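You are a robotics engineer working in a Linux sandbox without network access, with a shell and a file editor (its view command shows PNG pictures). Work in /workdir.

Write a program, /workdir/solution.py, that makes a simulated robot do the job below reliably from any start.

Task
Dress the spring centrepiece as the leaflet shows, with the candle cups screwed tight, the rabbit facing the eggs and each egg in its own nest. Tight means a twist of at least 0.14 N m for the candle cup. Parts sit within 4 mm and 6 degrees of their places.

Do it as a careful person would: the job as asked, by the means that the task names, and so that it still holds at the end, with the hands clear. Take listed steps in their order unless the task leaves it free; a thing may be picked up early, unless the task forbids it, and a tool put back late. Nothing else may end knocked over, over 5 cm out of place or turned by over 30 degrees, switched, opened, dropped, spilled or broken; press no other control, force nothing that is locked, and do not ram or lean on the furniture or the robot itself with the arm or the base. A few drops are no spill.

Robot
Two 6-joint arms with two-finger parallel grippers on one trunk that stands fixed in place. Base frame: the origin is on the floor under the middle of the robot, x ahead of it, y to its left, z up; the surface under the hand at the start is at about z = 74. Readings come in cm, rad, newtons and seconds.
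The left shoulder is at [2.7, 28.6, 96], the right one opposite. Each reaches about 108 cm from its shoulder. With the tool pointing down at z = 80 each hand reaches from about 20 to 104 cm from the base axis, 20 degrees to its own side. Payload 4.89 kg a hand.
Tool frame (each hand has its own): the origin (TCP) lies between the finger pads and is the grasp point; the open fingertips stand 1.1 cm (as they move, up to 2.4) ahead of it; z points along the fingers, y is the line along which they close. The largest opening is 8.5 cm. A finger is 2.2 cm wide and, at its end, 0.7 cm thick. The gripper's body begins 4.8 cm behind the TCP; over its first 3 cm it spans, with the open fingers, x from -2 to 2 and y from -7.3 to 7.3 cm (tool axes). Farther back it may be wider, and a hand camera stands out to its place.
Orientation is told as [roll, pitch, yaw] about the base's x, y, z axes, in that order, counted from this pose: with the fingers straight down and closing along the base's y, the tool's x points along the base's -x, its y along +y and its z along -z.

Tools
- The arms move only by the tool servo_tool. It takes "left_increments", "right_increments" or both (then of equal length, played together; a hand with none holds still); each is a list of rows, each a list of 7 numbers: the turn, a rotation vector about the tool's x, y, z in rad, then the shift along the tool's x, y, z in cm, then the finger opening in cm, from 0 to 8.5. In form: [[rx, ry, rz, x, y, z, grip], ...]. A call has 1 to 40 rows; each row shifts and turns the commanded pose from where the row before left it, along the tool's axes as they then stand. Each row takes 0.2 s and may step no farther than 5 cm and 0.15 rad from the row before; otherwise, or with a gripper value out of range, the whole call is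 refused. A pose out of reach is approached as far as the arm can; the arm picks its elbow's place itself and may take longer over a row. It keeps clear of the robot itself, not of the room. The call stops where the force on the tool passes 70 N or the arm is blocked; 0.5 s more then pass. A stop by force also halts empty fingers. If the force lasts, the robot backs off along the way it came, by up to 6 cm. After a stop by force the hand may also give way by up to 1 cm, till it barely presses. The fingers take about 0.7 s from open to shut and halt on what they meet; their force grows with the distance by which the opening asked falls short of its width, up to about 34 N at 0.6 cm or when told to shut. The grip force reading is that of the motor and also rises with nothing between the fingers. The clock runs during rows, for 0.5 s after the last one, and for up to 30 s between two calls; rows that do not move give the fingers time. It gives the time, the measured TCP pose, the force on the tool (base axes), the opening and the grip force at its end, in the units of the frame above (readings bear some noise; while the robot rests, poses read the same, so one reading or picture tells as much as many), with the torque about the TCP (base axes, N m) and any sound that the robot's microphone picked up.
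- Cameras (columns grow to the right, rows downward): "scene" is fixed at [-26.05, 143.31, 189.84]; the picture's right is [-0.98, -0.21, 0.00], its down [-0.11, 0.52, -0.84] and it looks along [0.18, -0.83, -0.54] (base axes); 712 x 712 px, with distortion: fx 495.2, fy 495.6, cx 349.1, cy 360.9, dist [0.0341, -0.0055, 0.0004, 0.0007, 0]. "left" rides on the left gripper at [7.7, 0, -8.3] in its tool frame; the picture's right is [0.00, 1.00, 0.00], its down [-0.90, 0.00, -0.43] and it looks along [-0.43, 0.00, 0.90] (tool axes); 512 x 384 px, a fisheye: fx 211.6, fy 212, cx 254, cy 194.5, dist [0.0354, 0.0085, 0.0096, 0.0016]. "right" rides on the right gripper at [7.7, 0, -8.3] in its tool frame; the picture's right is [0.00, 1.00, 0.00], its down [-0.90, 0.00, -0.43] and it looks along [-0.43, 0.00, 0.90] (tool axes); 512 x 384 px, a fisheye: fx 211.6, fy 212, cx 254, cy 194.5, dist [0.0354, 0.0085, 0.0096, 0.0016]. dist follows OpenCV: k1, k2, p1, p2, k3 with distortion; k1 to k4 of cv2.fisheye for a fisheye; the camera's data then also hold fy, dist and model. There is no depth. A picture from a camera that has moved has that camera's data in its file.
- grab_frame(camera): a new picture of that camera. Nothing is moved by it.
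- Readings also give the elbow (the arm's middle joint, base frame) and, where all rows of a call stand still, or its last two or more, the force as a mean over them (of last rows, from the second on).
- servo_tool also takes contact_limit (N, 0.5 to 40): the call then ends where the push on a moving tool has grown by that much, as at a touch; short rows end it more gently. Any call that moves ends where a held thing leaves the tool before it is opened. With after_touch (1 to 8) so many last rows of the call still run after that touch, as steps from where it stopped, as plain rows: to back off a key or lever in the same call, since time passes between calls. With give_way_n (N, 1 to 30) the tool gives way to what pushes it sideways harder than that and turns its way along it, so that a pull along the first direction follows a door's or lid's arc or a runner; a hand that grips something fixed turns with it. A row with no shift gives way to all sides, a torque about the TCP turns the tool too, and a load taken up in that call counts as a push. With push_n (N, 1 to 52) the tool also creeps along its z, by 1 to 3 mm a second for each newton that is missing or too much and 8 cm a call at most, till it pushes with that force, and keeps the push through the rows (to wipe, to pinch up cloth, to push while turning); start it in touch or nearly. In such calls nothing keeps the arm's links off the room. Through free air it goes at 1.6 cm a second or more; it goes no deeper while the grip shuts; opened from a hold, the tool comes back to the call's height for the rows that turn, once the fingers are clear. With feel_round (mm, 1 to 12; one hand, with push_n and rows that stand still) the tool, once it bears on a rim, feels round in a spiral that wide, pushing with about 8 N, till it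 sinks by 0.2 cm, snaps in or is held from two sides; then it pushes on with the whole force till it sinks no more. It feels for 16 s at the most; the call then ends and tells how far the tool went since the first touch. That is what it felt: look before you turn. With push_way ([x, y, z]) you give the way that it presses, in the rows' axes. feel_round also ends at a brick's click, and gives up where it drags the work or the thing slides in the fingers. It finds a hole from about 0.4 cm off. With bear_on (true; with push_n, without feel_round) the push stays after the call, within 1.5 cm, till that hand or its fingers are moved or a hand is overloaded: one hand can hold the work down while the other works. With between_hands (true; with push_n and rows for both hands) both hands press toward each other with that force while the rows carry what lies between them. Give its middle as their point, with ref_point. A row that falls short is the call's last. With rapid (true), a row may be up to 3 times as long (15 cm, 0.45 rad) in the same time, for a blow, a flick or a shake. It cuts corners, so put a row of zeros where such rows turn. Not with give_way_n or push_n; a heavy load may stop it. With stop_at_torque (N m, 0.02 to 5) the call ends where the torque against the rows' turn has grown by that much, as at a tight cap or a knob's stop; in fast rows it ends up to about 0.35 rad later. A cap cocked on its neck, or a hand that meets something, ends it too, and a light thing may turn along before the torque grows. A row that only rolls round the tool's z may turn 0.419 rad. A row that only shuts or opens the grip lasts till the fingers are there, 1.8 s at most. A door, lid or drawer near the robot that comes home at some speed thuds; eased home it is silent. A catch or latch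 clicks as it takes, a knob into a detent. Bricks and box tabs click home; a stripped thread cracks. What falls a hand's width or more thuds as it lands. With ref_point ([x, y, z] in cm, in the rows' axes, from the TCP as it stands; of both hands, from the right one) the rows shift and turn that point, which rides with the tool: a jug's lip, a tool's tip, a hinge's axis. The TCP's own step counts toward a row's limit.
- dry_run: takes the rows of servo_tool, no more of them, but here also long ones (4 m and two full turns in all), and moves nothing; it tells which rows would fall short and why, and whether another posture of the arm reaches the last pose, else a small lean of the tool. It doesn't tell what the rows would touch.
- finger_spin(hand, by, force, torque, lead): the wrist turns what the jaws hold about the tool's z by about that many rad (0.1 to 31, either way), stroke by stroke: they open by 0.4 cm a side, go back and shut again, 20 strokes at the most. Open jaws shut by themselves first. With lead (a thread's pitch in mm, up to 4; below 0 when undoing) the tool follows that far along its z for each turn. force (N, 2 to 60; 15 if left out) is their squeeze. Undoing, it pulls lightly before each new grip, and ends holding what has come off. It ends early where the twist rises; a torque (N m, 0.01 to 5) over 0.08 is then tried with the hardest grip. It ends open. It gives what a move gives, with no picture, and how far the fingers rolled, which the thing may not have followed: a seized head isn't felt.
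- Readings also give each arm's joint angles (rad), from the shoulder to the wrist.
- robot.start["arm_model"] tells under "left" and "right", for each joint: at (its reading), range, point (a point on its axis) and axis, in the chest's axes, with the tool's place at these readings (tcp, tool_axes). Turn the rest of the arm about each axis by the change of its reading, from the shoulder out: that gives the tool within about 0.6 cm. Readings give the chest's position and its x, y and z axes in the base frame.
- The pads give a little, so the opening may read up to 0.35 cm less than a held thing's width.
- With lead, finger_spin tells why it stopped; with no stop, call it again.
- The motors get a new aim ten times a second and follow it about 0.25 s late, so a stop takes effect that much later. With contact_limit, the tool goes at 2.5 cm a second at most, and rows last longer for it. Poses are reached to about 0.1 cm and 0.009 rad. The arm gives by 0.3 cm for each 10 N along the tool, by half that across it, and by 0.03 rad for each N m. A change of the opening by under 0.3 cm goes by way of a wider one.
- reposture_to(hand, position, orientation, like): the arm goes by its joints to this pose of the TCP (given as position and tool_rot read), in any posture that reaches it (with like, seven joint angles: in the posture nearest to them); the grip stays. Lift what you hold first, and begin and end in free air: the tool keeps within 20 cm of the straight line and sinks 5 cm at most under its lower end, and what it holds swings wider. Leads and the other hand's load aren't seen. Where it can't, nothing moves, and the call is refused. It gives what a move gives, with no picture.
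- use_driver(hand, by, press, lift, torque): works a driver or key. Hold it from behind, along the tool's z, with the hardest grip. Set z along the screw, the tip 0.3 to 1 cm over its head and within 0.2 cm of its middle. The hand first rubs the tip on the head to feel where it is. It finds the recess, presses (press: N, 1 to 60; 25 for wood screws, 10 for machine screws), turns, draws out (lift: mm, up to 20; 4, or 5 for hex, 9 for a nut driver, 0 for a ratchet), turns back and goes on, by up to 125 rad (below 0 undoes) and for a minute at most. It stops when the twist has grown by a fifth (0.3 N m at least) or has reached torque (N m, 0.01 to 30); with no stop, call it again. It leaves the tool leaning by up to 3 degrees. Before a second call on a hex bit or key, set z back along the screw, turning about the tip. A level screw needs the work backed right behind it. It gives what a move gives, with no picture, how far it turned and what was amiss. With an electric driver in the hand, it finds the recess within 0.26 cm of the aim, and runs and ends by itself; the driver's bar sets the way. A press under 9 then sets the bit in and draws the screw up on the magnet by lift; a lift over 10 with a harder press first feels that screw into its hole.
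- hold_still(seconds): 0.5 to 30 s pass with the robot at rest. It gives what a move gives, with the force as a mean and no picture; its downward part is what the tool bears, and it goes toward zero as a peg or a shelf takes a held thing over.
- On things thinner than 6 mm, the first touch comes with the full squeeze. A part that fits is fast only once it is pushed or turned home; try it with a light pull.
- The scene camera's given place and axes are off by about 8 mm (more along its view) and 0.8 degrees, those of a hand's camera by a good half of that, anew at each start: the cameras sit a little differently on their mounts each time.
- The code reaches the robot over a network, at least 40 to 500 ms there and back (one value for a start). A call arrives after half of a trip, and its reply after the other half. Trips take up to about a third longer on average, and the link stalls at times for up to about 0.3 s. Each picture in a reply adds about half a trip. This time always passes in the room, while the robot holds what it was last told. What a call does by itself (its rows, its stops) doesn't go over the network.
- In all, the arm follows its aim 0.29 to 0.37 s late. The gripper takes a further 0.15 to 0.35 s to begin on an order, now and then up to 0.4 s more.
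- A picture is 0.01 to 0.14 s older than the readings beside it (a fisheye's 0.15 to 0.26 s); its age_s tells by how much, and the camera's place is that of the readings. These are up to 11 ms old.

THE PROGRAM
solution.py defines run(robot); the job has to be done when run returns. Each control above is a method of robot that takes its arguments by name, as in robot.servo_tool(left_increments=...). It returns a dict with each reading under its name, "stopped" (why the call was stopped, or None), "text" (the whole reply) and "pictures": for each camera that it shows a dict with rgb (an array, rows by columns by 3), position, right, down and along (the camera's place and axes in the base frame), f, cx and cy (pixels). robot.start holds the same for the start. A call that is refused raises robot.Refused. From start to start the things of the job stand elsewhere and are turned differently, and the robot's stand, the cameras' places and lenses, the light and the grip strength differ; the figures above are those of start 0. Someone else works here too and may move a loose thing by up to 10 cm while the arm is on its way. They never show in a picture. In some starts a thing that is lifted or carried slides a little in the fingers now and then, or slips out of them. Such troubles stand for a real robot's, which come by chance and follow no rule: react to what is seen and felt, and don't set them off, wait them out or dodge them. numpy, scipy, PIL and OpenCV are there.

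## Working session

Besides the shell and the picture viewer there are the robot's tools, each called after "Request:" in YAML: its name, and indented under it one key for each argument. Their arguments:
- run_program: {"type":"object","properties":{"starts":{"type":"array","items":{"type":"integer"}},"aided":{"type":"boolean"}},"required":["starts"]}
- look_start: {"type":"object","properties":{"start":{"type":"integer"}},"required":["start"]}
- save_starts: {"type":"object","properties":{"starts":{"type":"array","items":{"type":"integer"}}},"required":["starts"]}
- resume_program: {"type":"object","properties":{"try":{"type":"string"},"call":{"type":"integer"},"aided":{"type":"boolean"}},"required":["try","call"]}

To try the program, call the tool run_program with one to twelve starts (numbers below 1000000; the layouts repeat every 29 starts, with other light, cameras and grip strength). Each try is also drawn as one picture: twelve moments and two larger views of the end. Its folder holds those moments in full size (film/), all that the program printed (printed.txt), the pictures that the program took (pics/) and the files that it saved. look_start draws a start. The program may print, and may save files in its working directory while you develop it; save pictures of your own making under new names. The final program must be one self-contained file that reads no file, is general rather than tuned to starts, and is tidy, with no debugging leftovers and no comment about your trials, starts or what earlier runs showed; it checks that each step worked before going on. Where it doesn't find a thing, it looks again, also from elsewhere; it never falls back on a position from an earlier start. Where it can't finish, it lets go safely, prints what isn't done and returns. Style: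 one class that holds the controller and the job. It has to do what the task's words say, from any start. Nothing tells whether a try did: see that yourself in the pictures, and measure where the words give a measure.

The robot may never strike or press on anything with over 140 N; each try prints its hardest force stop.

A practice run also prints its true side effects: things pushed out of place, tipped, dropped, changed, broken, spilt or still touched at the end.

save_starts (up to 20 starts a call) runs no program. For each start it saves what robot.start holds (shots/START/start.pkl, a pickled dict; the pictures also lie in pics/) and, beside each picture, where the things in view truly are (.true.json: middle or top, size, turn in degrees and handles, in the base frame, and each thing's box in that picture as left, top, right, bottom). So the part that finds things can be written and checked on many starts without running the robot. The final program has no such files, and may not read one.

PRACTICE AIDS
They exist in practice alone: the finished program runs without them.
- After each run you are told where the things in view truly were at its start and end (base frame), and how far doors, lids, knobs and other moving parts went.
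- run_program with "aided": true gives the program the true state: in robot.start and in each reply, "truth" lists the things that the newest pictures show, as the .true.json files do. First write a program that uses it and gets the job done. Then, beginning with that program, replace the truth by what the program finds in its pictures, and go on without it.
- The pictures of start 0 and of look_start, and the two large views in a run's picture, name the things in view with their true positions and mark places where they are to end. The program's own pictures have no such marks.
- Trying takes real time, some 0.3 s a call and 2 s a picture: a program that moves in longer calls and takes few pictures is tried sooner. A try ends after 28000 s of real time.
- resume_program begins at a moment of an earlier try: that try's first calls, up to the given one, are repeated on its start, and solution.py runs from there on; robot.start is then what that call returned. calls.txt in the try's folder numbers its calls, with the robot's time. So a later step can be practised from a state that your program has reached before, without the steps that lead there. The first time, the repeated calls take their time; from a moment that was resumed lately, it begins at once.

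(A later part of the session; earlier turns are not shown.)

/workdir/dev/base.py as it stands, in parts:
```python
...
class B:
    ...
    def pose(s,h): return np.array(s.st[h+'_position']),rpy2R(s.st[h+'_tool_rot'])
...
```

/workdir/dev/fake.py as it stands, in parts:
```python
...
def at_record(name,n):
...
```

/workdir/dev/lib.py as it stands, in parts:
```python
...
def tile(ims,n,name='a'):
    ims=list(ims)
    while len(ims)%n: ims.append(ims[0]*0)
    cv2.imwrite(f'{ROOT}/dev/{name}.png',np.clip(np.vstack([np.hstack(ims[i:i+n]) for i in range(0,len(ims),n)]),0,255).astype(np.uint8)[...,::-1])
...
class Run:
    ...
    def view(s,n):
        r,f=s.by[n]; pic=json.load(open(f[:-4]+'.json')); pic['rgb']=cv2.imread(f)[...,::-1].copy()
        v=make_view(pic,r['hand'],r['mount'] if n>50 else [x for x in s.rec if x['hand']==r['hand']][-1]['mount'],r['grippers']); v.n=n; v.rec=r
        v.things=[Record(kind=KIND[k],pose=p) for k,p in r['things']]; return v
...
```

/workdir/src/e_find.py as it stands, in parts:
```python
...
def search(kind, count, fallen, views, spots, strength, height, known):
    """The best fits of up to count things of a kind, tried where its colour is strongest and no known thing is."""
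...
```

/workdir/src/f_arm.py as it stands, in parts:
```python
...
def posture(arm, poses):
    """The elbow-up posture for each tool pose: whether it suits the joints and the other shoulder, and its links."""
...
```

```bash
cd /workdir; python dev/odd.py runs/017_start13 runs/017_start14 runs/017_start17 runs/017_start18 runs/017_start20 | cut -c1-165
```

```text
===== runs/017_start13
[277 759] PLAN boxwood ball [ 88.52 -46.18 75.49] lean 86 right [ 3.49 -14.9 1. ] cost 3.6 tilt 41 45 room 1.6 1.4
     [290 794] servo_tool right {'push_n': 8, 'give_way_n': 2} None [0.7, -1.4, 5.8] 3.56 [ 73.75 -22.72 82.15]
[295 798] PLAN boxwood ball [ 51.15 -17.43 75.57] lean 88 right [-6.6 14.9 1. ] cost 3.4 tilt 33 55 room 1.3 1.6
     [314 842] inspect boxwood ball FAILED 0.70/1.6 [0.33 0.15 0.05] [-0.5 1.7 -0. ]
     [324 856] inspect boxwood ball FAILED 0.67/2.4 [ 0.34 0.16 -0.03] [-0.8 2.1 -0. ]
     [324 856] TROUBLE fill RuntimeError("the boxwood ball doesn't sit right")
[364 931] PLAN boxwood ball [ 70.88 -46.99 76.22] lean 96 right [ -6.6 -14.9 1. ] cost 5.1 tilt 41 55 room 0.9 2.0
     [367 937] lose boxwood ball [ 70.88 -46.99 76.22]
     [377 958] SEARCH boxwood ball [ 75.33 -50.67 75.65] (array([ 73.48, -51.74, 75.83]), 89)
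     [377 958] near 0.19 [-1.85 -1.07 0.18] [-4.8 -4.7 -7.2] AGAIN
===== runs/017_start14
[78 254] PLAN candle cup [54.1 9.81 73.94] lean 0 left [2.4 7.8 3.33] cost 1.0 tilt 0 0 room 2.0 2.0
     [85 270] TROUBLE fill RuntimeError('the fingers missed the candle cup')
[85 270] PLAN candle cup [54.13 9.83 73.94] lean 0 right [2.4 7.8 3.33] cost 1.0 tilt 0 0 room 2.0 2.0
     [89 279] lose candle cup [54.13 9.83 73.94]
     [100 298] SEARCH candle cup [54.13 9.83 76.14] (array([56.59, 19.43, 76.14]), 0)
     [100 298] near 0.09 [2.45 9.6 0. ] [-0. -0. 0.] AGAIN
[300 827] PLAN boxwood ball [ 68.61 -59.28 75.38] lean 87 right [ 3.49 -14.9 1. ] cost 3.5 tilt 42 45 room 1.2 1.4
     [317 868] lower FAILED [0.04 0.12 2.4 ] [0.3, 0.3, 0.2]
     [322 874] lower FAILED [ 0.06 -0.01 2.35] [0.2, 0.7, 0.0]
     [327 881] lower FAILED [0.01 0.02 2.34] [0.7, 0.0, 0.0]
     [332 888] lower FAILED [ 0.08 -0.01 2.38] [-0.5, -0.1, 0.3]
     [337 895] lower FAILED [0.02 0.01 2.41] [-0.1, 0.0, 0.5]
     [338 897] TROUBLE fill RuntimeError("the boxwood ball didn't go into its place")
[346 917] PLAN boxwood ball [ 68.42 -58.65 75.29] lean 84 right [ 3.49 -14.9 1. ] cost 4.4 tilt 29 55 room 2.0 1.0
     [349 922] lose boxwood ball [ 68.42 -58.65 75.29]
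     [358 942] SEARCH boxwood ball [ 63.08 -56.49 75.91] (array([ 62.84, -57.44, 75.77]), 88)
     [358 942] near 0.25 [-0.24 -0.96 -0.14] [ -2.6 -3.4 -10.5] AGAIN
[358 942] PLAN boxwood ball [ 67.72 -60.57 75.58] lean 88 right [ 3.49 -14.9 1. ] cost 4.5 tilt 33 55 room 1.5 1.0
     [376 987] lower FAILED [-0.01 0.07 2.34] [0.9, 0.6, 0.2]
     [381 994] lower FAILED [0.05 0.06 2.38] [0.0, 0.7, 0.4]
     [386 1001] lower FAILED [-0.07 0.07 2.34] [-1.0, 1.7, 1.4]
     [391 1008] lower FAILED [ 0.09 -0.07 2.44] [-0.1, -0.2, 1.6]
     [396 1015] lower FAILED [0.05 0.04 2.45] [0.6, -0.3, 0.4]
     [397 1017] TROUBLE fill RuntimeError("the boxwood ball didn't go into its place")
[406 1037] PLAN boxwood ball [ 67.29 -60.35 75.69] lean 89 right [ 3.49 -14.9 1. ] cost 5.4 tilt 44 45 room 2.0 1.3
     [409 1042] lose boxwood ball [ 67.29 -60.35 75.69]
     [418 1063] SEARCH boxwood ball [ 62.41 -57.22 75.83] (array([ 63.26, -56.76, 75.75]), 89)
     [418 1063] near 0.80 [ 0.85 0.46 -0.08] [-0.4 -0.7 2.5] AGAIN
[418 1063] PLAN boxwood ball [ 68.27 -59.68 75.68] lean 89 right [ 3.49 -14.9 1. ] cost 5.4 tilt 44 45 room 2.0 1.3
     [437 1111] lower FAILED [ 0.02 -0.12 2.28] [0.8, -0.6, 1.0]
     [442 1118] lower FAILED [0.01 0.02 2.32] [-0.1, 0.0, 1.0]
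     [447 1126] lower FAILED [-0.05 0.08 2.31] [0.3, 0.4, 0.2]
     [452 1132] lower FAILED [-0.1 -0.01 2.36] [0.5, -0.7, 1.1]
     [457 1139] lower FAILED [ 0.05 -0.06 2.33] [0.3, -0.2, -0.4]
     [458 1141] TROUBLE fill RuntimeError("the boxwood ball didn't go into its place")
[466 1161] PLAN boxwood ball [ 67.97 -59.43 75.62] lean 89 right [ 3.49 -14.9 1. ] cost 6.2 tilt 34 55 room 2.0 1.1
     [480 1194] servo_tool right {'push_n': 8, 'give_way_n': 2} None [-0.2, 0.2, 6.5] 3.42 [ 69.74 -33.08 82.21]
===== runs/017_start17
[110 419] PLAN fence [59.76 11.02 75.01] lean 1 right [ 7.88 -11. 1.2 ] cost 1.3 tilt 1 0 room 1.9 1.5
     [122 452] held 0.81/1.2 [ 0.02 -0.05 -0.68] [ 0. -0. 0.] bed [-0.03 -0.07]
     [129 477] lower FAILED [-0.02 -0.01 1.43] [-0.1, 0.7, -0.2]
     [136 500] servo_tool right {'push_n': 8, 'give_way_n': 2} None [2.0, -0.5, -0.6] 0.81 [ 73.51 -28.09 83. ]
[298 846] PLAN boxwood ball [ 51.98 -67.19 75.34] lean 85 right [ 3.49 -14.9 1. ] cost 3.1 tilt 40 45 room 1.3 1.4
     [315 885] inspect boxwood ball FAILED 0.69/1.3 [-0.03 -0.38 -0.02] [ 0.2 -0.9 -0. ]
     [325 907] inspect boxwood ball FAILED 0.76/2.5 [-0.06 -0.35 0.07] [ 3.4 -1.6 0. ]
     [325 907] TROUBLE fill RuntimeError("the boxwood ball doesn't sit right")
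[342 940] PLAN boxwood ball [ 60.35 -55.56 75.46] lean 87 right [-6.6 14.9 1. ] cost 5.4 tilt 23 70 room 1.6 2.0
     [359 982] servo_tool right {'contact_limit': 4}  the arm was blocked (forearm on something outside) [-0.4, -0.8, 0.7] 3.81 [57. -2.51 83.97]
     [359 982] lower FAILED [0.13 0.02 2.63] [-0.4, -0.8, 0.7]
     [364 991] servo_tool right {'contact_limit': 4}  the arm was blocked (forearm on something outside) [0.6, 0.8, -1.2] 3.81 [57.06 -2.55 84.17]
     [364 991] lower FAILED [ 0.18 -0.04 2.87] [0.6, 0.8, -1.2]
     [369 999] servo_tool right {'contact_limit': 4}  the arm was blocked (forearm on something outside) [0.6, -0.3, -0.8] 3.81 [57.03 -2.54 84.08]
     [369 999] lower FAILED [0.21 0.03 2.71] [0.6, -0.3, -0.8]
     [374 1008] servo_tool right {'contact_limit': 4}  the arm was blocked (forearm on something outside) [-0.3, 0.1, 0.7] 3.81 [56.96 -2.54 84.23]
     [374 1008] lower FAILED [0.12 0.02 2.89] [-0.3, 0.1, 0.7]
     [379 1016] servo_tool right {'contact_limit': 4}  the arm was blocked (forearm on something outside) [0.4, 0.6, -0.2] 3.81 [56.88 -2.55 82.91]
     [380 1017] lower FAILED [0.23 0.12 1.73] [-0.4, 0.4, -0.5]
     [381 1019] TROUBLE fill RuntimeError("the boxwood ball didn't go into its place")
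[432 1160] PLAN boxwood ball [ 82.38 -52.58 75.9 ] lean 91 right [ -6.6 -14.9 1. ] cost 3.7 tilt 36 55 room 1.3 2.0
     [455 1217] inspect boxwood ball FAILED 0.64/1.6 [0.1 0.35 0.02] [-3.5 0.6 0. ]
     [465 1232] inspect boxwood ball FAILED 0.70/2.4 [ 0.14 0.33 -0.05] [-1.2 2.6 0. ]
     [465 1232] TROUBLE fill RuntimeError("the boxwood ball doesn't sit right")
[523 1345] PLAN blue egg [ 56.73 -54.86 74.01] lean 0 right [-6.6 3.12 1.7 ] cost 0.8 tilt 0 0 room 2.0 1.2
     [541 1381] inspect blue egg FAILED 0.90/1.7 [-0.12 -0.03 0.34] [-2.2 1.8 0. ]
[572 1448] PLAN short candle [79.35 11.26 74.01] lean 0 right [ 2.4 -7.8 4.67] cost 1.9 tilt 15 15 room 2.0 0.8
     [590 1489] servo_tool right {'push_n': 8, 'give_way_n': 2} None [-2.0, -0.2, 5.6] 3.94 [ 67.86 -25.44 83.44]
===== runs/017_start18
[51 87] PLAN candle cup [45.66 22.49 74.04] lean 0 left [ 2.4 -7.8 3.33] cost 0.8 tilt 0 0 room 2.0 2.0
     [69 155] inspect candle cup FAILED 0.69/1.9 [-0.04 0.04 -0.18] [-0.3 6.6 0. ]
[312 908] PLAN boxwood ball [ 71.74 -44.36 75.58] lean 88 right [-6.6 14.9 1. ] cost 3.6 tilt 33 55 room 1.2 2.0
     [317 922] TROUBLE fill RuntimeError('the fingers missed the boxwood ball')
[317 922] PLAN boxwood ball [ 71.61 -44.23 75.78] lean 89 left [-6.6 14.9 1. ] cost 4.0 tilt 34 55 room 1.7 1.6
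     [341 1000] inspect boxwood ball FAILED 0.61/1.6 [-0.16 -0.33 -0.04] [ 0.3 -1.1 -0. ]
[368 1064] PLAN boxwood ball [ 60.9 -46.25 75.6 ] lean 87 right [ -6.6 -14.9 1. ] cost 3.0 tilt 42 45 room 1.6 1.5
     [383 1100] servo_tool right {'push_n': 8, 'give_way_n': 2} None [-0.2, 1.9, 9.4] 3.56 [ 54.45 -17.91 82.39]
===== runs/017_start20
[50 78] PLAN candle cup [53.63 32.97 73.99] lean 0 left [ 2.4 -7.8 3.33] cost 0.9 tilt 0 0 room 2.0 2.0
     [57 122] TROUBLE fill RuntimeError('the fingers missed the candle cup')
[57 122] PLAN candle cup [53.63 33.02 73.99] lean 0 right [ 2.4 -7.8 3.33] cost 1.3 tilt 15 15 room 2.0 2.0
     [61 132] lose candle cup [53.63 33.02 73.99]
     [71 152] SEARCH candle cup [53.63 33.02 76.19] (array([57.25, 38.99, 76.19]), 0)
     [71 152] near 0.16 [3.61 5.97 0. ] [-0. -0. 0.] AGAIN
[359 1025] PLAN boxwood ball [ 88.45 -45.07 74.29] lean 74 right [ -6.6 -14.9 1. ] cost 2.6 tilt 39 35 room 1.8 2.0
     [362 1031] lose boxwood ball [ 88.45 -45.07 74.29]
     [371 1050] SEARCH boxwood ball [ 86.29 -50.2 75.93] (array([ 87.92, -50.41, 75.78]), 88)
     [371 1050] near 0.17 [ 1.63 -0.21 -0.15] [15.2 0.4 21.4] AGAIN
[496 1313] REVIEW
     [517 1345] inspect blue egg FAILED 0.87/3.9 [-0.12 -0.15 0.34] [-0.1 3.4 0. ]
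```

```bash
cd /workdir; python - <<'E'
import glob,re,numpy as np
np.set_printoptions(precision=2,suppress=True,linewidth=170)
D={}
for f in sorted(glob.glob('runs/01[567]_start*/log.txt')):
    t=open(f).read(); t=t[t.rindex('REVIEW'):]
    for m in re.finditer(r'inspect (.*?) (True|FAILED) ([\d.]+)/([\d.]+) \[(.*?)\] \[(.*?)\]',t):
        k=m.group(1).split()[-1]; D.setdefault(k,[]).append([float(m.group(3))]+[float(x) for x in (m.group(5)+' '+m.group(6)).split()])
for k,a in D.items():
    a=np.array(a); lat=np.hypot(a[:,1],a[:,2]); til=np.hypot(a[:,4],a[:,5]); q=[0,25,50,75,90,97,100]
    print(k,len(a),'score',a[:,0].min(),'lat',np.percentile(lat,q),'z',np.percentile(a[:,3],[0,50,100]),'tilt',np.percentile(til,[50,90,100]),'yaw',np.abs(a[:,6]).max())
    if k=='ball': print(np.sort(lat))
E
sed -n '/^\[300 /,/^\[346/p' runs/017_start14/log.txt | sed 's/  */ /g' | cut -c1-150; sed -n '/^\[312 .*PLAN/,/^\[341/p' runs/017_start18/log.txt | sed 's/  */ /g' | cut -c1-200
```

```text
[300 827] inspect boxwood ball True 0.70/1.3 [0.28 0.11 0.08] [-1.2 1.6 0. ]
[300 827] PLAN boxwood ball [ 68.61 -59.28 75.38] lean 87 right [ 3.49 -14.9 1. ] cost 3.5 tilt 42 45 room 1.2 1.4 cpu 120
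[303 836] near 0.53 [-0.47 0.24 0.28] [1.5 2.4 5.1] 
[306 844] width 3.65 3.65
[311 856] held 0.69/1.0 [ 0.1 -0.06 -0.05] [1.1 2.5 0. ] bed [0. 0.] 
[312 861] lower FAILED [ 0.05 -0.13 2.33] [0.4, 0.4, 1.2]
[316 863] held 0.78/1.0 [0. 0. 0.04] [-0.7 1. 0. ] bed [0. 0.] 
[317 868] lower FAILED [0.04 0.12 2.4 ] [0.3, 0.3, 0.2]
[321 870] held 0.72/1.0 [ 0.01 -0. -0.01] [-0.9 0.8 0. ] bed [0. 0.] 
[322 874] lower FAILED [ 0.06 -0.01 2.35] [0.2, 0.7, 0.0]
[326 877] held 0.72/1.0 [ 0.01 -0.03 -0. ] [0. 0. 0.] bed [0. 0.] 
[327 881] lower FAILED [0.01 0.02 2.34] [0.7, 0.0, 0.0]
[331 884] held 0.76/0.9 [0. 0.04 0.05] [-0.6 1. -0. ] bed [0. 0.] 
[332 888] lower FAILED [ 0.08 -0.01 2.38] [-0.5, -0.1, 0.3]
[336 891] held 0.82/0.9 [-0.01 -0. 0.04] [-1.5 1. -0. ] bed [0. 0.] 
[337 895] lower FAILED [0.02 0.01 2.41] [-0.1, 0.0, 0.5]
[338 897] TROUBLE fill RuntimeError("the boxwood ball didn't go into its place")
[343 909] held 0.67/0.7 [ 0.12 -0.05 -0.04] [ 0. 0. -0.] bed [0. 0.] 
[344 913] lower True [ 0.1 -0.09 -0.08] [0.7, -0.5, -0.4]
[346 917] PLAN boxwood ball [ 68.42 -58.65 75.29] lean 84 right [ 3.49 -14.9 1. ] cost 4.4 tilt 29 55 room 2.0 1.0 cpu 129
[312 908] PLAN boxwood ball [ 71.74 -44.36 75.58] lean 88 right [-6.6 14.9 1. ] cost 3.6 tilt 33 55 room 1.2 2.0 cpu 117
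[315 916] near 0.74 [-0.1 0.15 0.15] [-0.4 -0.3 -0.4] 
[317 922] TROUBLE fill RuntimeError('the fingers missed the boxwood ball')
[317 922] PLAN boxwood ball [ 71.61 -44.23 75.78] lean 89 left [-6.6 14.9 1. ] cost 4.0 tilt 34 55 room 1.7 1.6 cpu 119
[321 933] near 0.80 [ 0.07 -0.1 -0.1 ] [0.2 0.2 0.1] 
[324 942] width 3.53 3.53
[329 962] held 0.68/1.1 [ 0.07 -0.04 0.01] [ 2.6 0.4 -0. ] bed [-0.02 -0. ] 
[330 967] lower FAILED [ 0.14 -0.26 1.83] [0.3, -0.4, 0.9]
[334 970] held 0.66/1.1 [-0.06 0.06 -0.01] [ 0. -0. 0.] bed [-0.02 -0. ] 
[336 995] servo_tool left {'push_n': 8, 'feel_round': 3} None [-3.9, -0.6, 7.5] 3.53 [54.18 13.7 81.03] 
[336 995] lower True [-0.16 -0.34 -0.04] [-3.9, -0.6, 7.5]
[341 1000] inspect boxwood ball FAILED 0.61/1.6 [-0.16 -0.33 -0.04] [ 0.3 -1.1 -0. ]Traceback (most recent call last):
  File "<stdin>", line 5, in <module>
ValueError: substring not found
```

```bash
cd /workdir; cat > dev/t_v.py <<'E'
exec(open('/workdir/dev/fake.py').read())
R=Run('017_start14'); ns=[n for n in R.by if 312<n<322]; print(ns)
R2=Run('017_start17'); ms=[n for n in R2.by if 355<n<364]; print(ms)
ims=[cv2.resize(R.view(n).rgb,None,fx=1.4,fy=1.4) for n in ns[-2:]]+[cv2.resize(R2.view(n).rgb,None,fx=1.4,fy=1.4) for n in ms[-2:]]
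tile(ims,2)
for name,n in (('017_start14',ns[-1]),('017_start17',ms[-1])):
    c=at_record(name,n); T=c.aim['right']; print(T, c.table, c.leaflet.pose[:3,3]); print(posture(c.arms['right'],T).joints)
E
python dev/t_v.py; ls runs/017_start17/film
```

```text
[315, 316, 320, 321]
[357, 358, 362, 363]
[[  0.54  -0.55   0.63  69.88]
 [ -0.39  -0.83  -0.4  -31.85]
 [  0.74  -0.03  -0.67  86.06]
 [  0.     0.     0.     1.  ]] (array([ 43.  , -76.5 ,  73.94]), array([104.  ,  43.  ,  73.94])) [ 83.29 -14.84  73.94]
[[ 54.59 -22.27 102.2 ]
 [ 47.09 -23.23  95.66]
 [ 48.79 -36.53  95.66]
 [ 45.18 -36.99 102.61]
 [ 41.58 -37.45 109.55]
 [ 37.97 -37.91 116.5 ]
 [ 34.37 -38.37 123.45]
 [ 30.76 -38.83 130.39]]
[[-0.35  0.02  0.94 56.92]
 [-0.51  0.83 -0.21 -2.47]
 [-0.79 -0.55 -0.28 85.79]
 [ 0.    0.    0.    1.  ]] (array([ 38.  , -76.5 ,  74.01]), array([99.5 , 43.  , 74.01])) [ 79.08 -16.31  74.01]
[[ 34.29   2.71  92.63]
 [ 30.89  -0.47  83.78]
 [ 40.03 -10.27  83.78]
 [ 38.25 -11.93  91.23]
 [ 36.46 -13.6   98.68]
 [ 34.68 -15.26 106.13]
 [ 32.89 -16.93 113.58]
 [ 31.11 -18.59 121.03]]
00_0s.png
01_27s.png
02_60s.png
03_120s.png
04_256s.png
05_321s.png
06_533s.png
07_664s.png
08_920s.png
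09_1140s.png
10_1488s.png
11_1571s.png
```

View /workdir/dev/a.png

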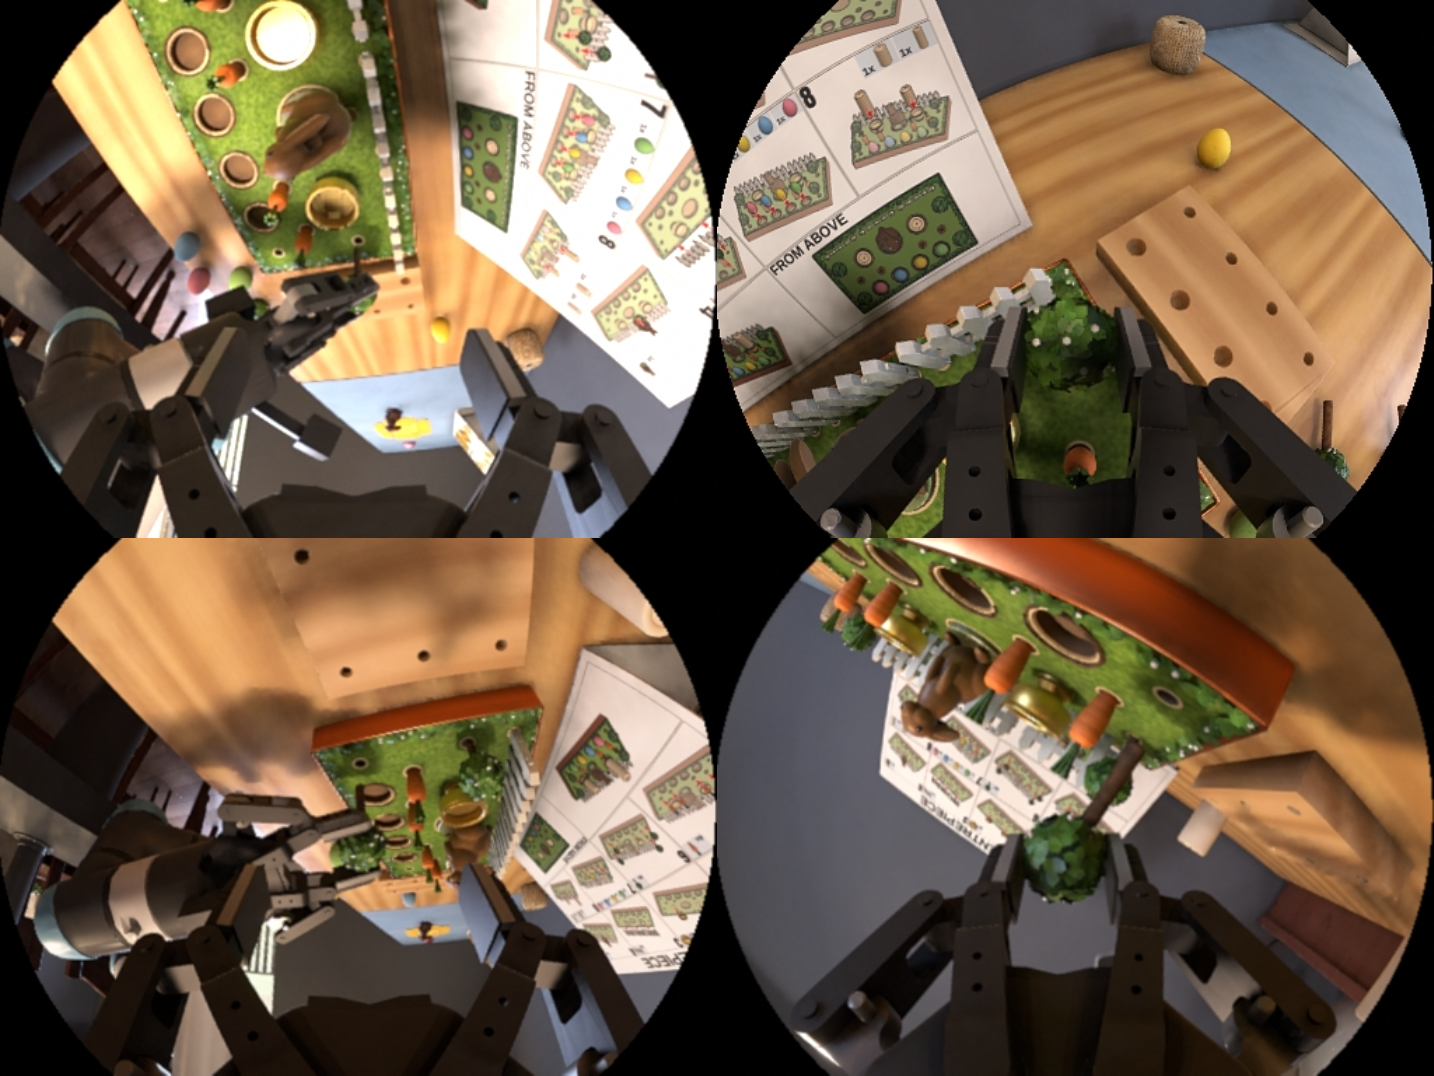

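```bash
cd /workdir; sed -n 311,319p runs/017_start14/calls.txt; sed -n 355,361p runs/017_start17/calls.txt
cat > solution.py <<'E'
import numpy as np
from scipy.spatial.transform import Rotation as R
def run(robot):
    r=robot.start; h='right'
    A=R.from_euler('xyz',r[h+'_tool_rot']).as_matrix()@np.diag([-1.,1,-1]); w=r[h+'_width']
    show=lambda r:print(r[h+'_position'],r[h+'_wrist_force'],r[h+'_moment'],r[h+'_width'],(r.get('stopped') or '')[:150])
    show(r); print(r[h+'_joint angles'],r[h+'_elbow'],r[h+'_tool_rot'])
    row=lambda d:[0,0,0,*(A.T@[0,0,-d]),0]
    r=robot.servo_tool(right_increments=[row(.3)]*16,contact_limit=4); show(r); print(r[h+'_joint angles'],r[h+'_elbow'],r[h+'_tool_rot'])
    for c in ('left','right','scene'): robot.grab_frame(camera=c)
    if 'blocked' in (r['stopped'] or ''): return
    for k in range(7):
        r=robot.servo_tool(right_increments=[row(.15),row(0),row(0),row(0)]); show(r)
        if np.linalg.norm(r[h+'_wrist_force'])>12: break
    for c in ('left','right'): robot.grab_frame(camera=c)
E
python - <<'E'
import glob,re,numpy as np
np.set_printoptions(precision=2,suppress=True,linewidth=170)
D={}
for f in sorted(glob.glob('runs/01[567]_start*/log.txt')):
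    t=open(f).read()
    if 'REVIEW' not in t: continue
    t=t[t.rindex('REVIEW'):]
    for m in re.finditer(r'inspect (.*?) (True|FAILED) ([\d.]+)/([\d.]+) \[(.*?)\] \[(.*?)\]',t):
        k=m.group(1).split()[-1]; D.setdefault(k,[]).append([float(m.group(3))]+[float(x) for x in (m.group(5)+' '+m.group(6)).split()])
for k,a in D.items():
    a=np.array(a); lat=np.hypot(a[:,1],a[:,2]); til=np.hypot(a[:,4],a[:,5]); q=[0,25,50,75,90,97,100]
    print(k,len(a),'score',a[:,0].min(),'lat',np.percentile(lat,q),'z',np.percentile(a[:,3],[0,50,100]),'tilt',np.percentile(til,[50,90,100]),'yaw',np.abs(a[:,6]).max())
    if k=='ball': print(np.sort(lat))
E
```

```text
311 856.7 s grab_frame
312 860.6 s servo_tool
313 862.2 s servo_tool
314 863.3 s hold_still
315 863.5 s grab_frame
316 863.8 s grab_frame
317 867.5 s servo_tool
318 869.1 s servo_tool
319 870.3 s hold_still
355 974.6 s servo_tool
356 975.8 s hold_still
357 976.0 s grab_frame
358 976.2 s grab_frame
359 982.0 s servo_tool
360 983.5 s servo_tool
361 984.7 s hold_still
carrot 64 score 0.57 lat [0.01 0.04 0.06 0.08 0.1  0.11 0.11] z [-0.13  0.03  0.27] tilt [2.25 3.1  3.74] yaw 0.0
ball 63 score 0.56 lat [0.02 0.06 0.09 0.24 0.3  0.31 0.36] z [-0.14  0.11  0.32] tilt [0.76 1.6  3.49] yaw 0.0
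[0.02 0.02 0.03 0.03 0.03 0.03 0.03 0.04 0.04 0.04 0.04 0.05 0.05 0.05 0.06 0.06 0.06 0.06 0.07 0.07 0.07 0.07 0.07 0.07 0.08 0.08 0.08 0.08 0.08 0.09 0.09 0.09 0.09
 0.09 0.1  0.11 0.12 0.12 0.12 0.13 0.14 0.14 0.17 0.18 0.19 0.24 0.24 0.25 0.26 0.27 0.27 0.27 0.28 0.28 0.29 0.29 0.3  0.3  0.3  0.31 0.31 0.33 0.36]
egg 68 score 0.6 lat [0.   0.07 0.12 0.18 0.22 0.26 0.27] z [0.   0.2  0.34] tilt [1.26 3.45 6.59] yaw 0.0
fence 48 score 0.7 lat [0.01 0.03 0.05 0.08 0.09 0.09 0.11] z [0.01 0.08 0.14] tilt [0.5  0.83 1.3 ] yaw 1.0
rabbit 16 score 0.66 lat [0.02 0.07 0.08 0.1  0.12 0.12 0.13] z [0.01 0.07 0.13] tilt [0.47 0.61 0.61] yaw 4.0
candle 32 score 0.79 lat [0.01 0.06 0.08 0.12 0.15 0.16 0.16] z [0.02 0.07 0.15] tilt [0.66 1.19 1.39] yaw 0.0
```

Request:
resume_program:
  try: "017_start14"
  call: 316

```text
start 14: the program ran to its end; ended at 876 s after 13 calls; force stops 0; side effects: none; picture: runs/018_start14/film.png
truly, at the start (base frame, cm): moss bed middle [68.2, -17.2, 76.0], turned -94.0 degrees; picket fence middle [65.3, 15.0, 78.7], turned -90.0 degrees; picket fence middle [70.8, 15.0, 78.7], turned -90.0 degrees; picket fence middle [76.3, 15.0, 78.7], turned -90.0 degrees; wooden carrot middle [59.5, -41.0, 78.5], turned -90.0 degrees; boxwood ball middle [65.2, -57.6, 75.8], turned -117.0 degrees; wooden carrot middle [64.7, -41.0, 78.5], turned -90.0 degrees; boxwood ball middle [44.7, -51.6, 75.8], turned -127.0 degrees; wooden carrot middle [69.9, -41.0, 78.5], turned -90.0 degrees; boxwood ball middle [55.4, -59.0, 75.8], turned 155.0 degrees; wooden carrot middle [75.1, -41.0, 78.5], turned -90.0 degrees; boxwood ball middle [52.4, -44.3, 75.7], turned -134.0 degrees; wooden egg middle [45.3, -33.8, 76.4], turned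 55.0 degrees; wooden egg middle [48.1, -27.3, 76.4], turned -37.0 degrees; wooden egg middle [79.4, -55.7, 76.4], turned -161.0 degrees; wooden egg middle [52.3, -35.4, 76.4], turned -28.0 degrees
truly, at the end (base frame, cm): moss bed middle [68.2, -17.1, 76.0], turned -94.0 degrees; picket fence middle [75.4, -28.6, 78.9], turned -94.0 degrees; picket fence middle [76.1, -17.7, 78.9], turned -93.0 degrees; picket fence middle [76.8, -6.6, 78.9], turned -94.0 degrees; wooden carrot middle [63.7, -5.7, 77.6], turned -58.0 degrees; boxwood ball middle [65.2, -57.6, 75.8], turned -117.0 degrees; wooden carrot middle [64.7, -41.0, 78.5], turned -90.0 degrees; boxwood ball middle [44.7, -51.6, 75.8], turned -127.0 degrees; wooden carrot middle [60.8, -24.9, 77.5], turned 136.0 degrees; boxwood ball middle [55.4, -59.0, 75.8], turned 155.0 degrees; wooden carrot middle [75.1, -41.0, 78.5], turned -90.0 degrees; boxwood ball middle [52.4, -44.3, 75.7], turned -134.0 degrees; wooden egg middle [45.3, -33.8, 76.4], turned 55.0 degrees; wooden egg middle [48.1, -27.3, 76.4], turned -37.0 degrees; wooden egg middle [79.4, -55.7, 76.4], turned -161.0 degrees; wooden egg middle [52.3, -35.4, 76.4], turned -28.0 degrees
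[69.48, -31.72, 85.42] [-0.4, -0.5, -0.1] [0.02, 0.02, 0.02] 0.0 
[0.141, 0.632, 0.0, 2.021, 3.318, 2.098, -2.573] [30.89, -37.74, 130.23] [0.002, 0.824, 2.529]
[69.36, -31.66, 80.64] [-0.4, -0.4, -0.2] [0.01, -0.01, -0.01] 0.0 
[0.143, 0.744, 0.0, 2.014, 3.423, 2.1, -2.571] [34.33, -37.3, 127.2] [0.002, 0.824, 2.529]
[69.38, -31.65, 80.47] [-0.4, 0.8, 0.0] [0.0, -0.02, 0.01] 0.0 
[69.37, -31.64, 80.38] [-0.5, 0.6, 0.2] [0.03, 0.02, 0.01] 0.0 
[69.48, -31.69, 80.16] [0.5, 0.3, 0.1] [-0.02, 0.0, 0.0] 0.0 
[69.48, -31.7, 80.06] [-0.3, -0.1, -0.2] [-0.01, 0.01, 0.01] 0.0 
[69.48, -31.71, 79.85] [0.9, 0.5, -0.3] [0.02, 0.03, 0.0] 0.0 
[69.46, -31.7, 79.76] [0.9, 0.1, 0.5] [0.01, 0.01, 0.01] 0.0 
[69.46, -31.71, 79.65] [-0.6, 1.1, 0.2] [0.01, -0.01, 0.0] 0.0
```

Request:
resume_program:
  try: "017_start17"
  call: 358

```text
start 17: the program ran to its end; ended at 973 s after 10 calls; force stops 0; side effects: cp ball3 is still touched; picture: runs/019_start17/film.png
truly, at the start (base frame, cm): moss bed middle [65.3, -17.5, 76.0], turned -88.0 degrees; picket fence middle [59.8, 11.0, 78.7], turned -90.0 degrees; picket fence middle [65.3, 11.0, 78.7], turned -90.0 degrees; picket fence middle [70.8, 11.0, 78.7], turned -90.0 degrees; wooden carrot middle [54.5, -41.0, 78.5], turned -90.0 degrees; boxwood ball middle [52.7, -63.5, 75.8], turned 166.0 degrees; wooden carrot middle [59.7, -41.0, 78.5], turned -90.0 degrees; boxwood ball middle [42.4, -32.3, 75.8], turned 168.0 degrees; wooden carrot middle [64.9, -41.0, 78.5], turned -90.0 degrees; boxwood ball middle [86.9, -44.4, 75.8], turned 119.0 degrees; wooden carrot middle [70.1, -41.0, 78.5], turned -90.0 degrees; boxwood ball middle [63.8, -57.1, 75.8], turned 66.0 degrees; wooden egg middle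 [70.5, -57.0, 76.4], turned 33.0 degrees; wooden egg middle [56.8, -54.8, 76.4], turned 141.0 degrees; wooden egg middle [41.8, -41.6, 76.4], turned 98.0 degrees; wooden egg middle [48.9, -24.4, 76.4], turned 43.0 degrees
truly, at the end (base frame, cm): moss bed middle [65.3, -17.5, 76.0], turned -88.0 degrees; picket fence middle [73.6, -28.1, 78.9], turned 92.0 degrees; picket fence middle [73.2, -17.2, 78.9], turned -88.0 degrees; picket fence middle [72.9, -6.5, 80.5], turned -89.0 degrees; wooden carrot middle [62.8, -5.4, 78.7], turned -73.0 degrees; boxwood ball middle [51.8, -63.3, 75.8], turned 166.0 degrees; wooden carrot middle [62.4, -11.1, 78.8], turned -72.0 degrees; boxwood ball middle [69.2, -1.7, 80.6], turned 126.0 degrees; wooden carrot middle [62.8, -23.9, 78.7], turned -73.0 degrees; boxwood ball middle [86.9, -44.4, 75.8], turned 119.0 degrees; wooden carrot middle [63.8, -29.7, 78.7], turned -57.0 degrees; boxwood ball middle [57.8, -2.8, 80.6], turned 91.0 degrees; wooden egg middle [70.5, -57.0, 76.4], turned 33.0 degrees; wooden egg middle [56.8, -54.8, 76.4], turned 141.0 degrees; wooden egg middle [41.8, -41.6, 76.4], turned 98.0 degrees; wooden egg middle [48.9, -24.4, 76.4], turned 43.0 degrees
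[56.52, -2.14, 86.11] [0.7, -0.3, -0.1] [0.02, -0.04, 0.0] 3.79 
[0.761, 0.932, 0.0, 1.887, 3.896, 2.498, -0.23] [30.18, -18.24, 121.74] [-1.108, -0.88, 0.977]
[56.58, -2.17, 83.41] [-0.8, 0.6, 0.6] [-0.04, -0.01, 0.0] 3.79 stopped in row 11 (right hand): the force on the tool changed by as much as was asked; the commanded pose now lies on the row's line, as far along as 
[0.759, 0.997, 0.0, 1.864, 3.939, 2.498, -0.232] [31.07, -16.93, 119.08] [-1.11, -0.879, 0.979]
[56.57, -2.17, 83.41] [0.4, 0.2, 1.9] [-0.03, -0.07, -0.03] 3.79 
[56.56, -2.19, 83.4] [1.0, -0.4, 8.6] [-0.11, -0.16, -0.01] 3.79 
[56.58, -2.15, 83.39] [-0.3, -1.7, 10.3] [-0.21, -0.13, -0.01] 3.79 
[56.57, -2.16, 83.38] [1.1, -1.1, 17.2] [-0.16, -0.25, 0.01] 3.79
```

```bash
cd /workdir; for f in runs/01[567]_start*/log.txt; do echo -n "$f " | cut -c6-16 | tr '\n' ' '; awk '/PLAN/{r=($0~/rabbit/)} (r&&/held/)||/inspect rabbit/' $f | sed -E 's/.*(held|inspect rabbit [A-Za-z]+) ([0-9.]+)\/[0-9.]+ \[.*\] \[.* ([-0-9.]+) *\].*/\1 \2 \3;/; s/inspect rabbit True/in/' | tr '\n' ' '; echo; done
```

```text
015_start1/ held 0.76 0.12; 
015_start3/ held 0.70 0.; 
016_start0/ held 0.63 0.02; held 0.60 0.02; in 0.61 -0.9; in 0.66 -0.5; 
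016_start12 held 0.62 0.04; in 0.60 0.5; in 0.70 1.3; 
016_start2/ held 0.62 0.02; in 0.64 -1.7; in 0.72 -0.8; in 0.72 -0.5; in 0.72 -0.9; 
016_start5/ [170 524]    servo_tool left {} stopped in row 9 (left hand): the held thing left the tool; the commanded pose is now the measured one [0.2, 0.6, 0.0] 0.0  [67.65 18.19 92.5 ]  held 0.60 0.04; in 0.64 -0.4; in 0.69 -1.1; 
016_start6/ held 0.61 0.03; in 0.65 -3.6; in 0.70 -4.; 
016_start7/ held 0.64 0.04; in 0.63 -0.1; in 0.72 0.1; 
016_start8/ held 0.71 0.05; held 0.70 -0.02; [179 554]    servo_tool left {'push_n': 8, 'feel_round': 3} stopped in row 4 (left hand): it sank and bears again, or is held from two sides; the commanded pose is now the measured one [0.1, 1.1, 1.2] 3.35  [65.75 -1.59 83.62]  in 0.59 -0.3; in 0.70 -2.; 
016_start9/ held 0.65 0.03; in 0.66 -0.1; in 0.72 -0.5; in 0.71 -0.4; in 0.72 -0.5; 
017_start13 held 0.63 0.02; held 0.65 -0.01; in 0.62 2.4; in 0.71 2.5; 
017_start14 held 0.65 0.01; held 0.67 0.02; in 0.61 1.5; in 0.71 1.2; 
017_start15 held 0.63 0.03; in 0.60 -0.7; in 0.72 -1.4; 
017_start16 held 0.65 0.02; held 0.64 0.01; in 0.59 -0.2; in 0.67 -0.7; 
017_start17 held 0.64 -0.; held 0.68 0.; in 0.62 -0.4; in 0.72 0.; 
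017_start18 held 0.66 -0.03; held 0.64 0.03; in 0.57 1.3; in 0.68 1.8; 
017_start19 held 0.64 0.02; in 0.63 -1.7; in 0.68 -2.1; 
017_start20 held 0.59 -0.; held 0.66 0.02; in 0.59 3.; in 0.70 3.4; 
```

```bash
cd /workdir; python - <<'E'
import glob,re,numpy as np
np.set_printoptions(precision=2,suppress=True,linewidth=170)
D={};N={}
for f in sorted(glob.glob('runs/01[567]_start*/log.txt')):
    k=None
    for l in open(f):
        m=re.search(r'PLAN (.*?) \[',l)
        if m: k=m.group(1).split()[-1]+('R' if 'RELAY' in l else ''); first=True
        m=re.search(r'lower (\w+) \[(.*?)\]',l)
        if m:
            z=float(m.group(2).split()[2]); D.setdefault((k,m.group(1)),[]).append(z)
            if first: N.setdefault(k,[]).append(m.group(1)=='True')
            first=False
for k in sorted(D):
    a=np.sort(D[k]); print(k,len(a),a if k[1]=='FAILED' else np.percentile(a,[0,10,50,90,100]))
print({k:'%d/%d'%(sum(v),len(v)) for k,v in N.items()})
E
grep -h "feel_round" runs/01[67]_start*/log.txt | sed -E 's/.*\} //; s/stopped in row [0-9]+ \(\w+ hand\): //' | cut -c1-60 | sed 's/\[.*//' | sort | uniq -c
```

```text
('ball', 'FAILED') 70 [1.49 1.5  1.51 1.53 1.53 1.56 1.56 1.56 1.58 1.59 1.6  1.6  1.6  1.61 1.61 1.62 1.62 1.63 1.64 1.64 1.64 1.65 1.66 1.67 1.67 1.69 1.69 1.71 1.71 1.71 1.73 1.73 1.73
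 1.76 1.78 1.78 1.79 1.8  1.81 1.81 1.82 1.83 1.83 1.83 1.84 1.86 1.91 2.02 2.13 2.15 2.28 2.31 2.32 2.33 2.33 2.34 2.34 2.34 2.35 2.36 2.38 2.38 2.4  2.41 2.44 2.45
 2.63 2.71 2.87 2.89]
('ball', 'True') 80 [-0.18 -0.04  0.05  0.19  0.54]
('ballR', 'True') 14 [-0.23 -0.17 -0.08  0.14  0.25]
('candle', 'FAILED') 9 [1.25 1.31 1.34 1.34 1.36 1.41 1.44 2.2  2.49]
('candle', 'True') 36 [0.05 0.14 0.24 0.33 0.71]
('carrot', 'True') 72 [-0.21 -0.08  0.    0.08  0.22]
('cup', 'FAILED') 24 [0.45 0.47 0.49 0.5  0.53 0.54 0.55 0.55 0.56 0.57 0.58 0.58 0.58 0.6  0.61 0.61 0.61 0.62 0.67 0.67 0.69 0.69 0.7  0.72]
('cup', 'True') 37 [-0.22 -0.11 -0.03  0.1   0.11]
('egg', 'True') 72 [-0.2  -0.11 -0.03  0.03  0.25]
('eggR', 'True') 1 [0.07 0.07 0.07 0.07 0.07]
('fence', 'FAILED') 26 [1.2  1.24 1.28 1.29 1.3  1.31 1.31 1.32 1.36 1.38 1.38 1.38 1.39 1.39 1.39 1.4  1.4  1.4  1.4  1.43 1.43 1.45 1.5  1.56 1.59 1.59]
('fence', 'True') 54 [-0.14 -0.08 -0.01  0.06  0.98]
('rabbit', 'FAILED') 8 [0.39 0.41 0.49 0.51 0.52 0.52 0.52 0.58]
('rabbit', 'True') 18 [-0.02  0.01  0.08  0.19  0.26]
{'cup': '13/37', 'fence': '29/54', 'rabbit': '10/18', 'carrot': '72/72', 'ball': '31/80', 'ballR': '14/14', 'egg': '72/72', 'candle': '28/36', 'eggR': '1/1'}
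     15 None 
     39 it sank and bears again, or is held from two sides; the comm
      2 the arm was blocked (forearm on something outside); the comm
```

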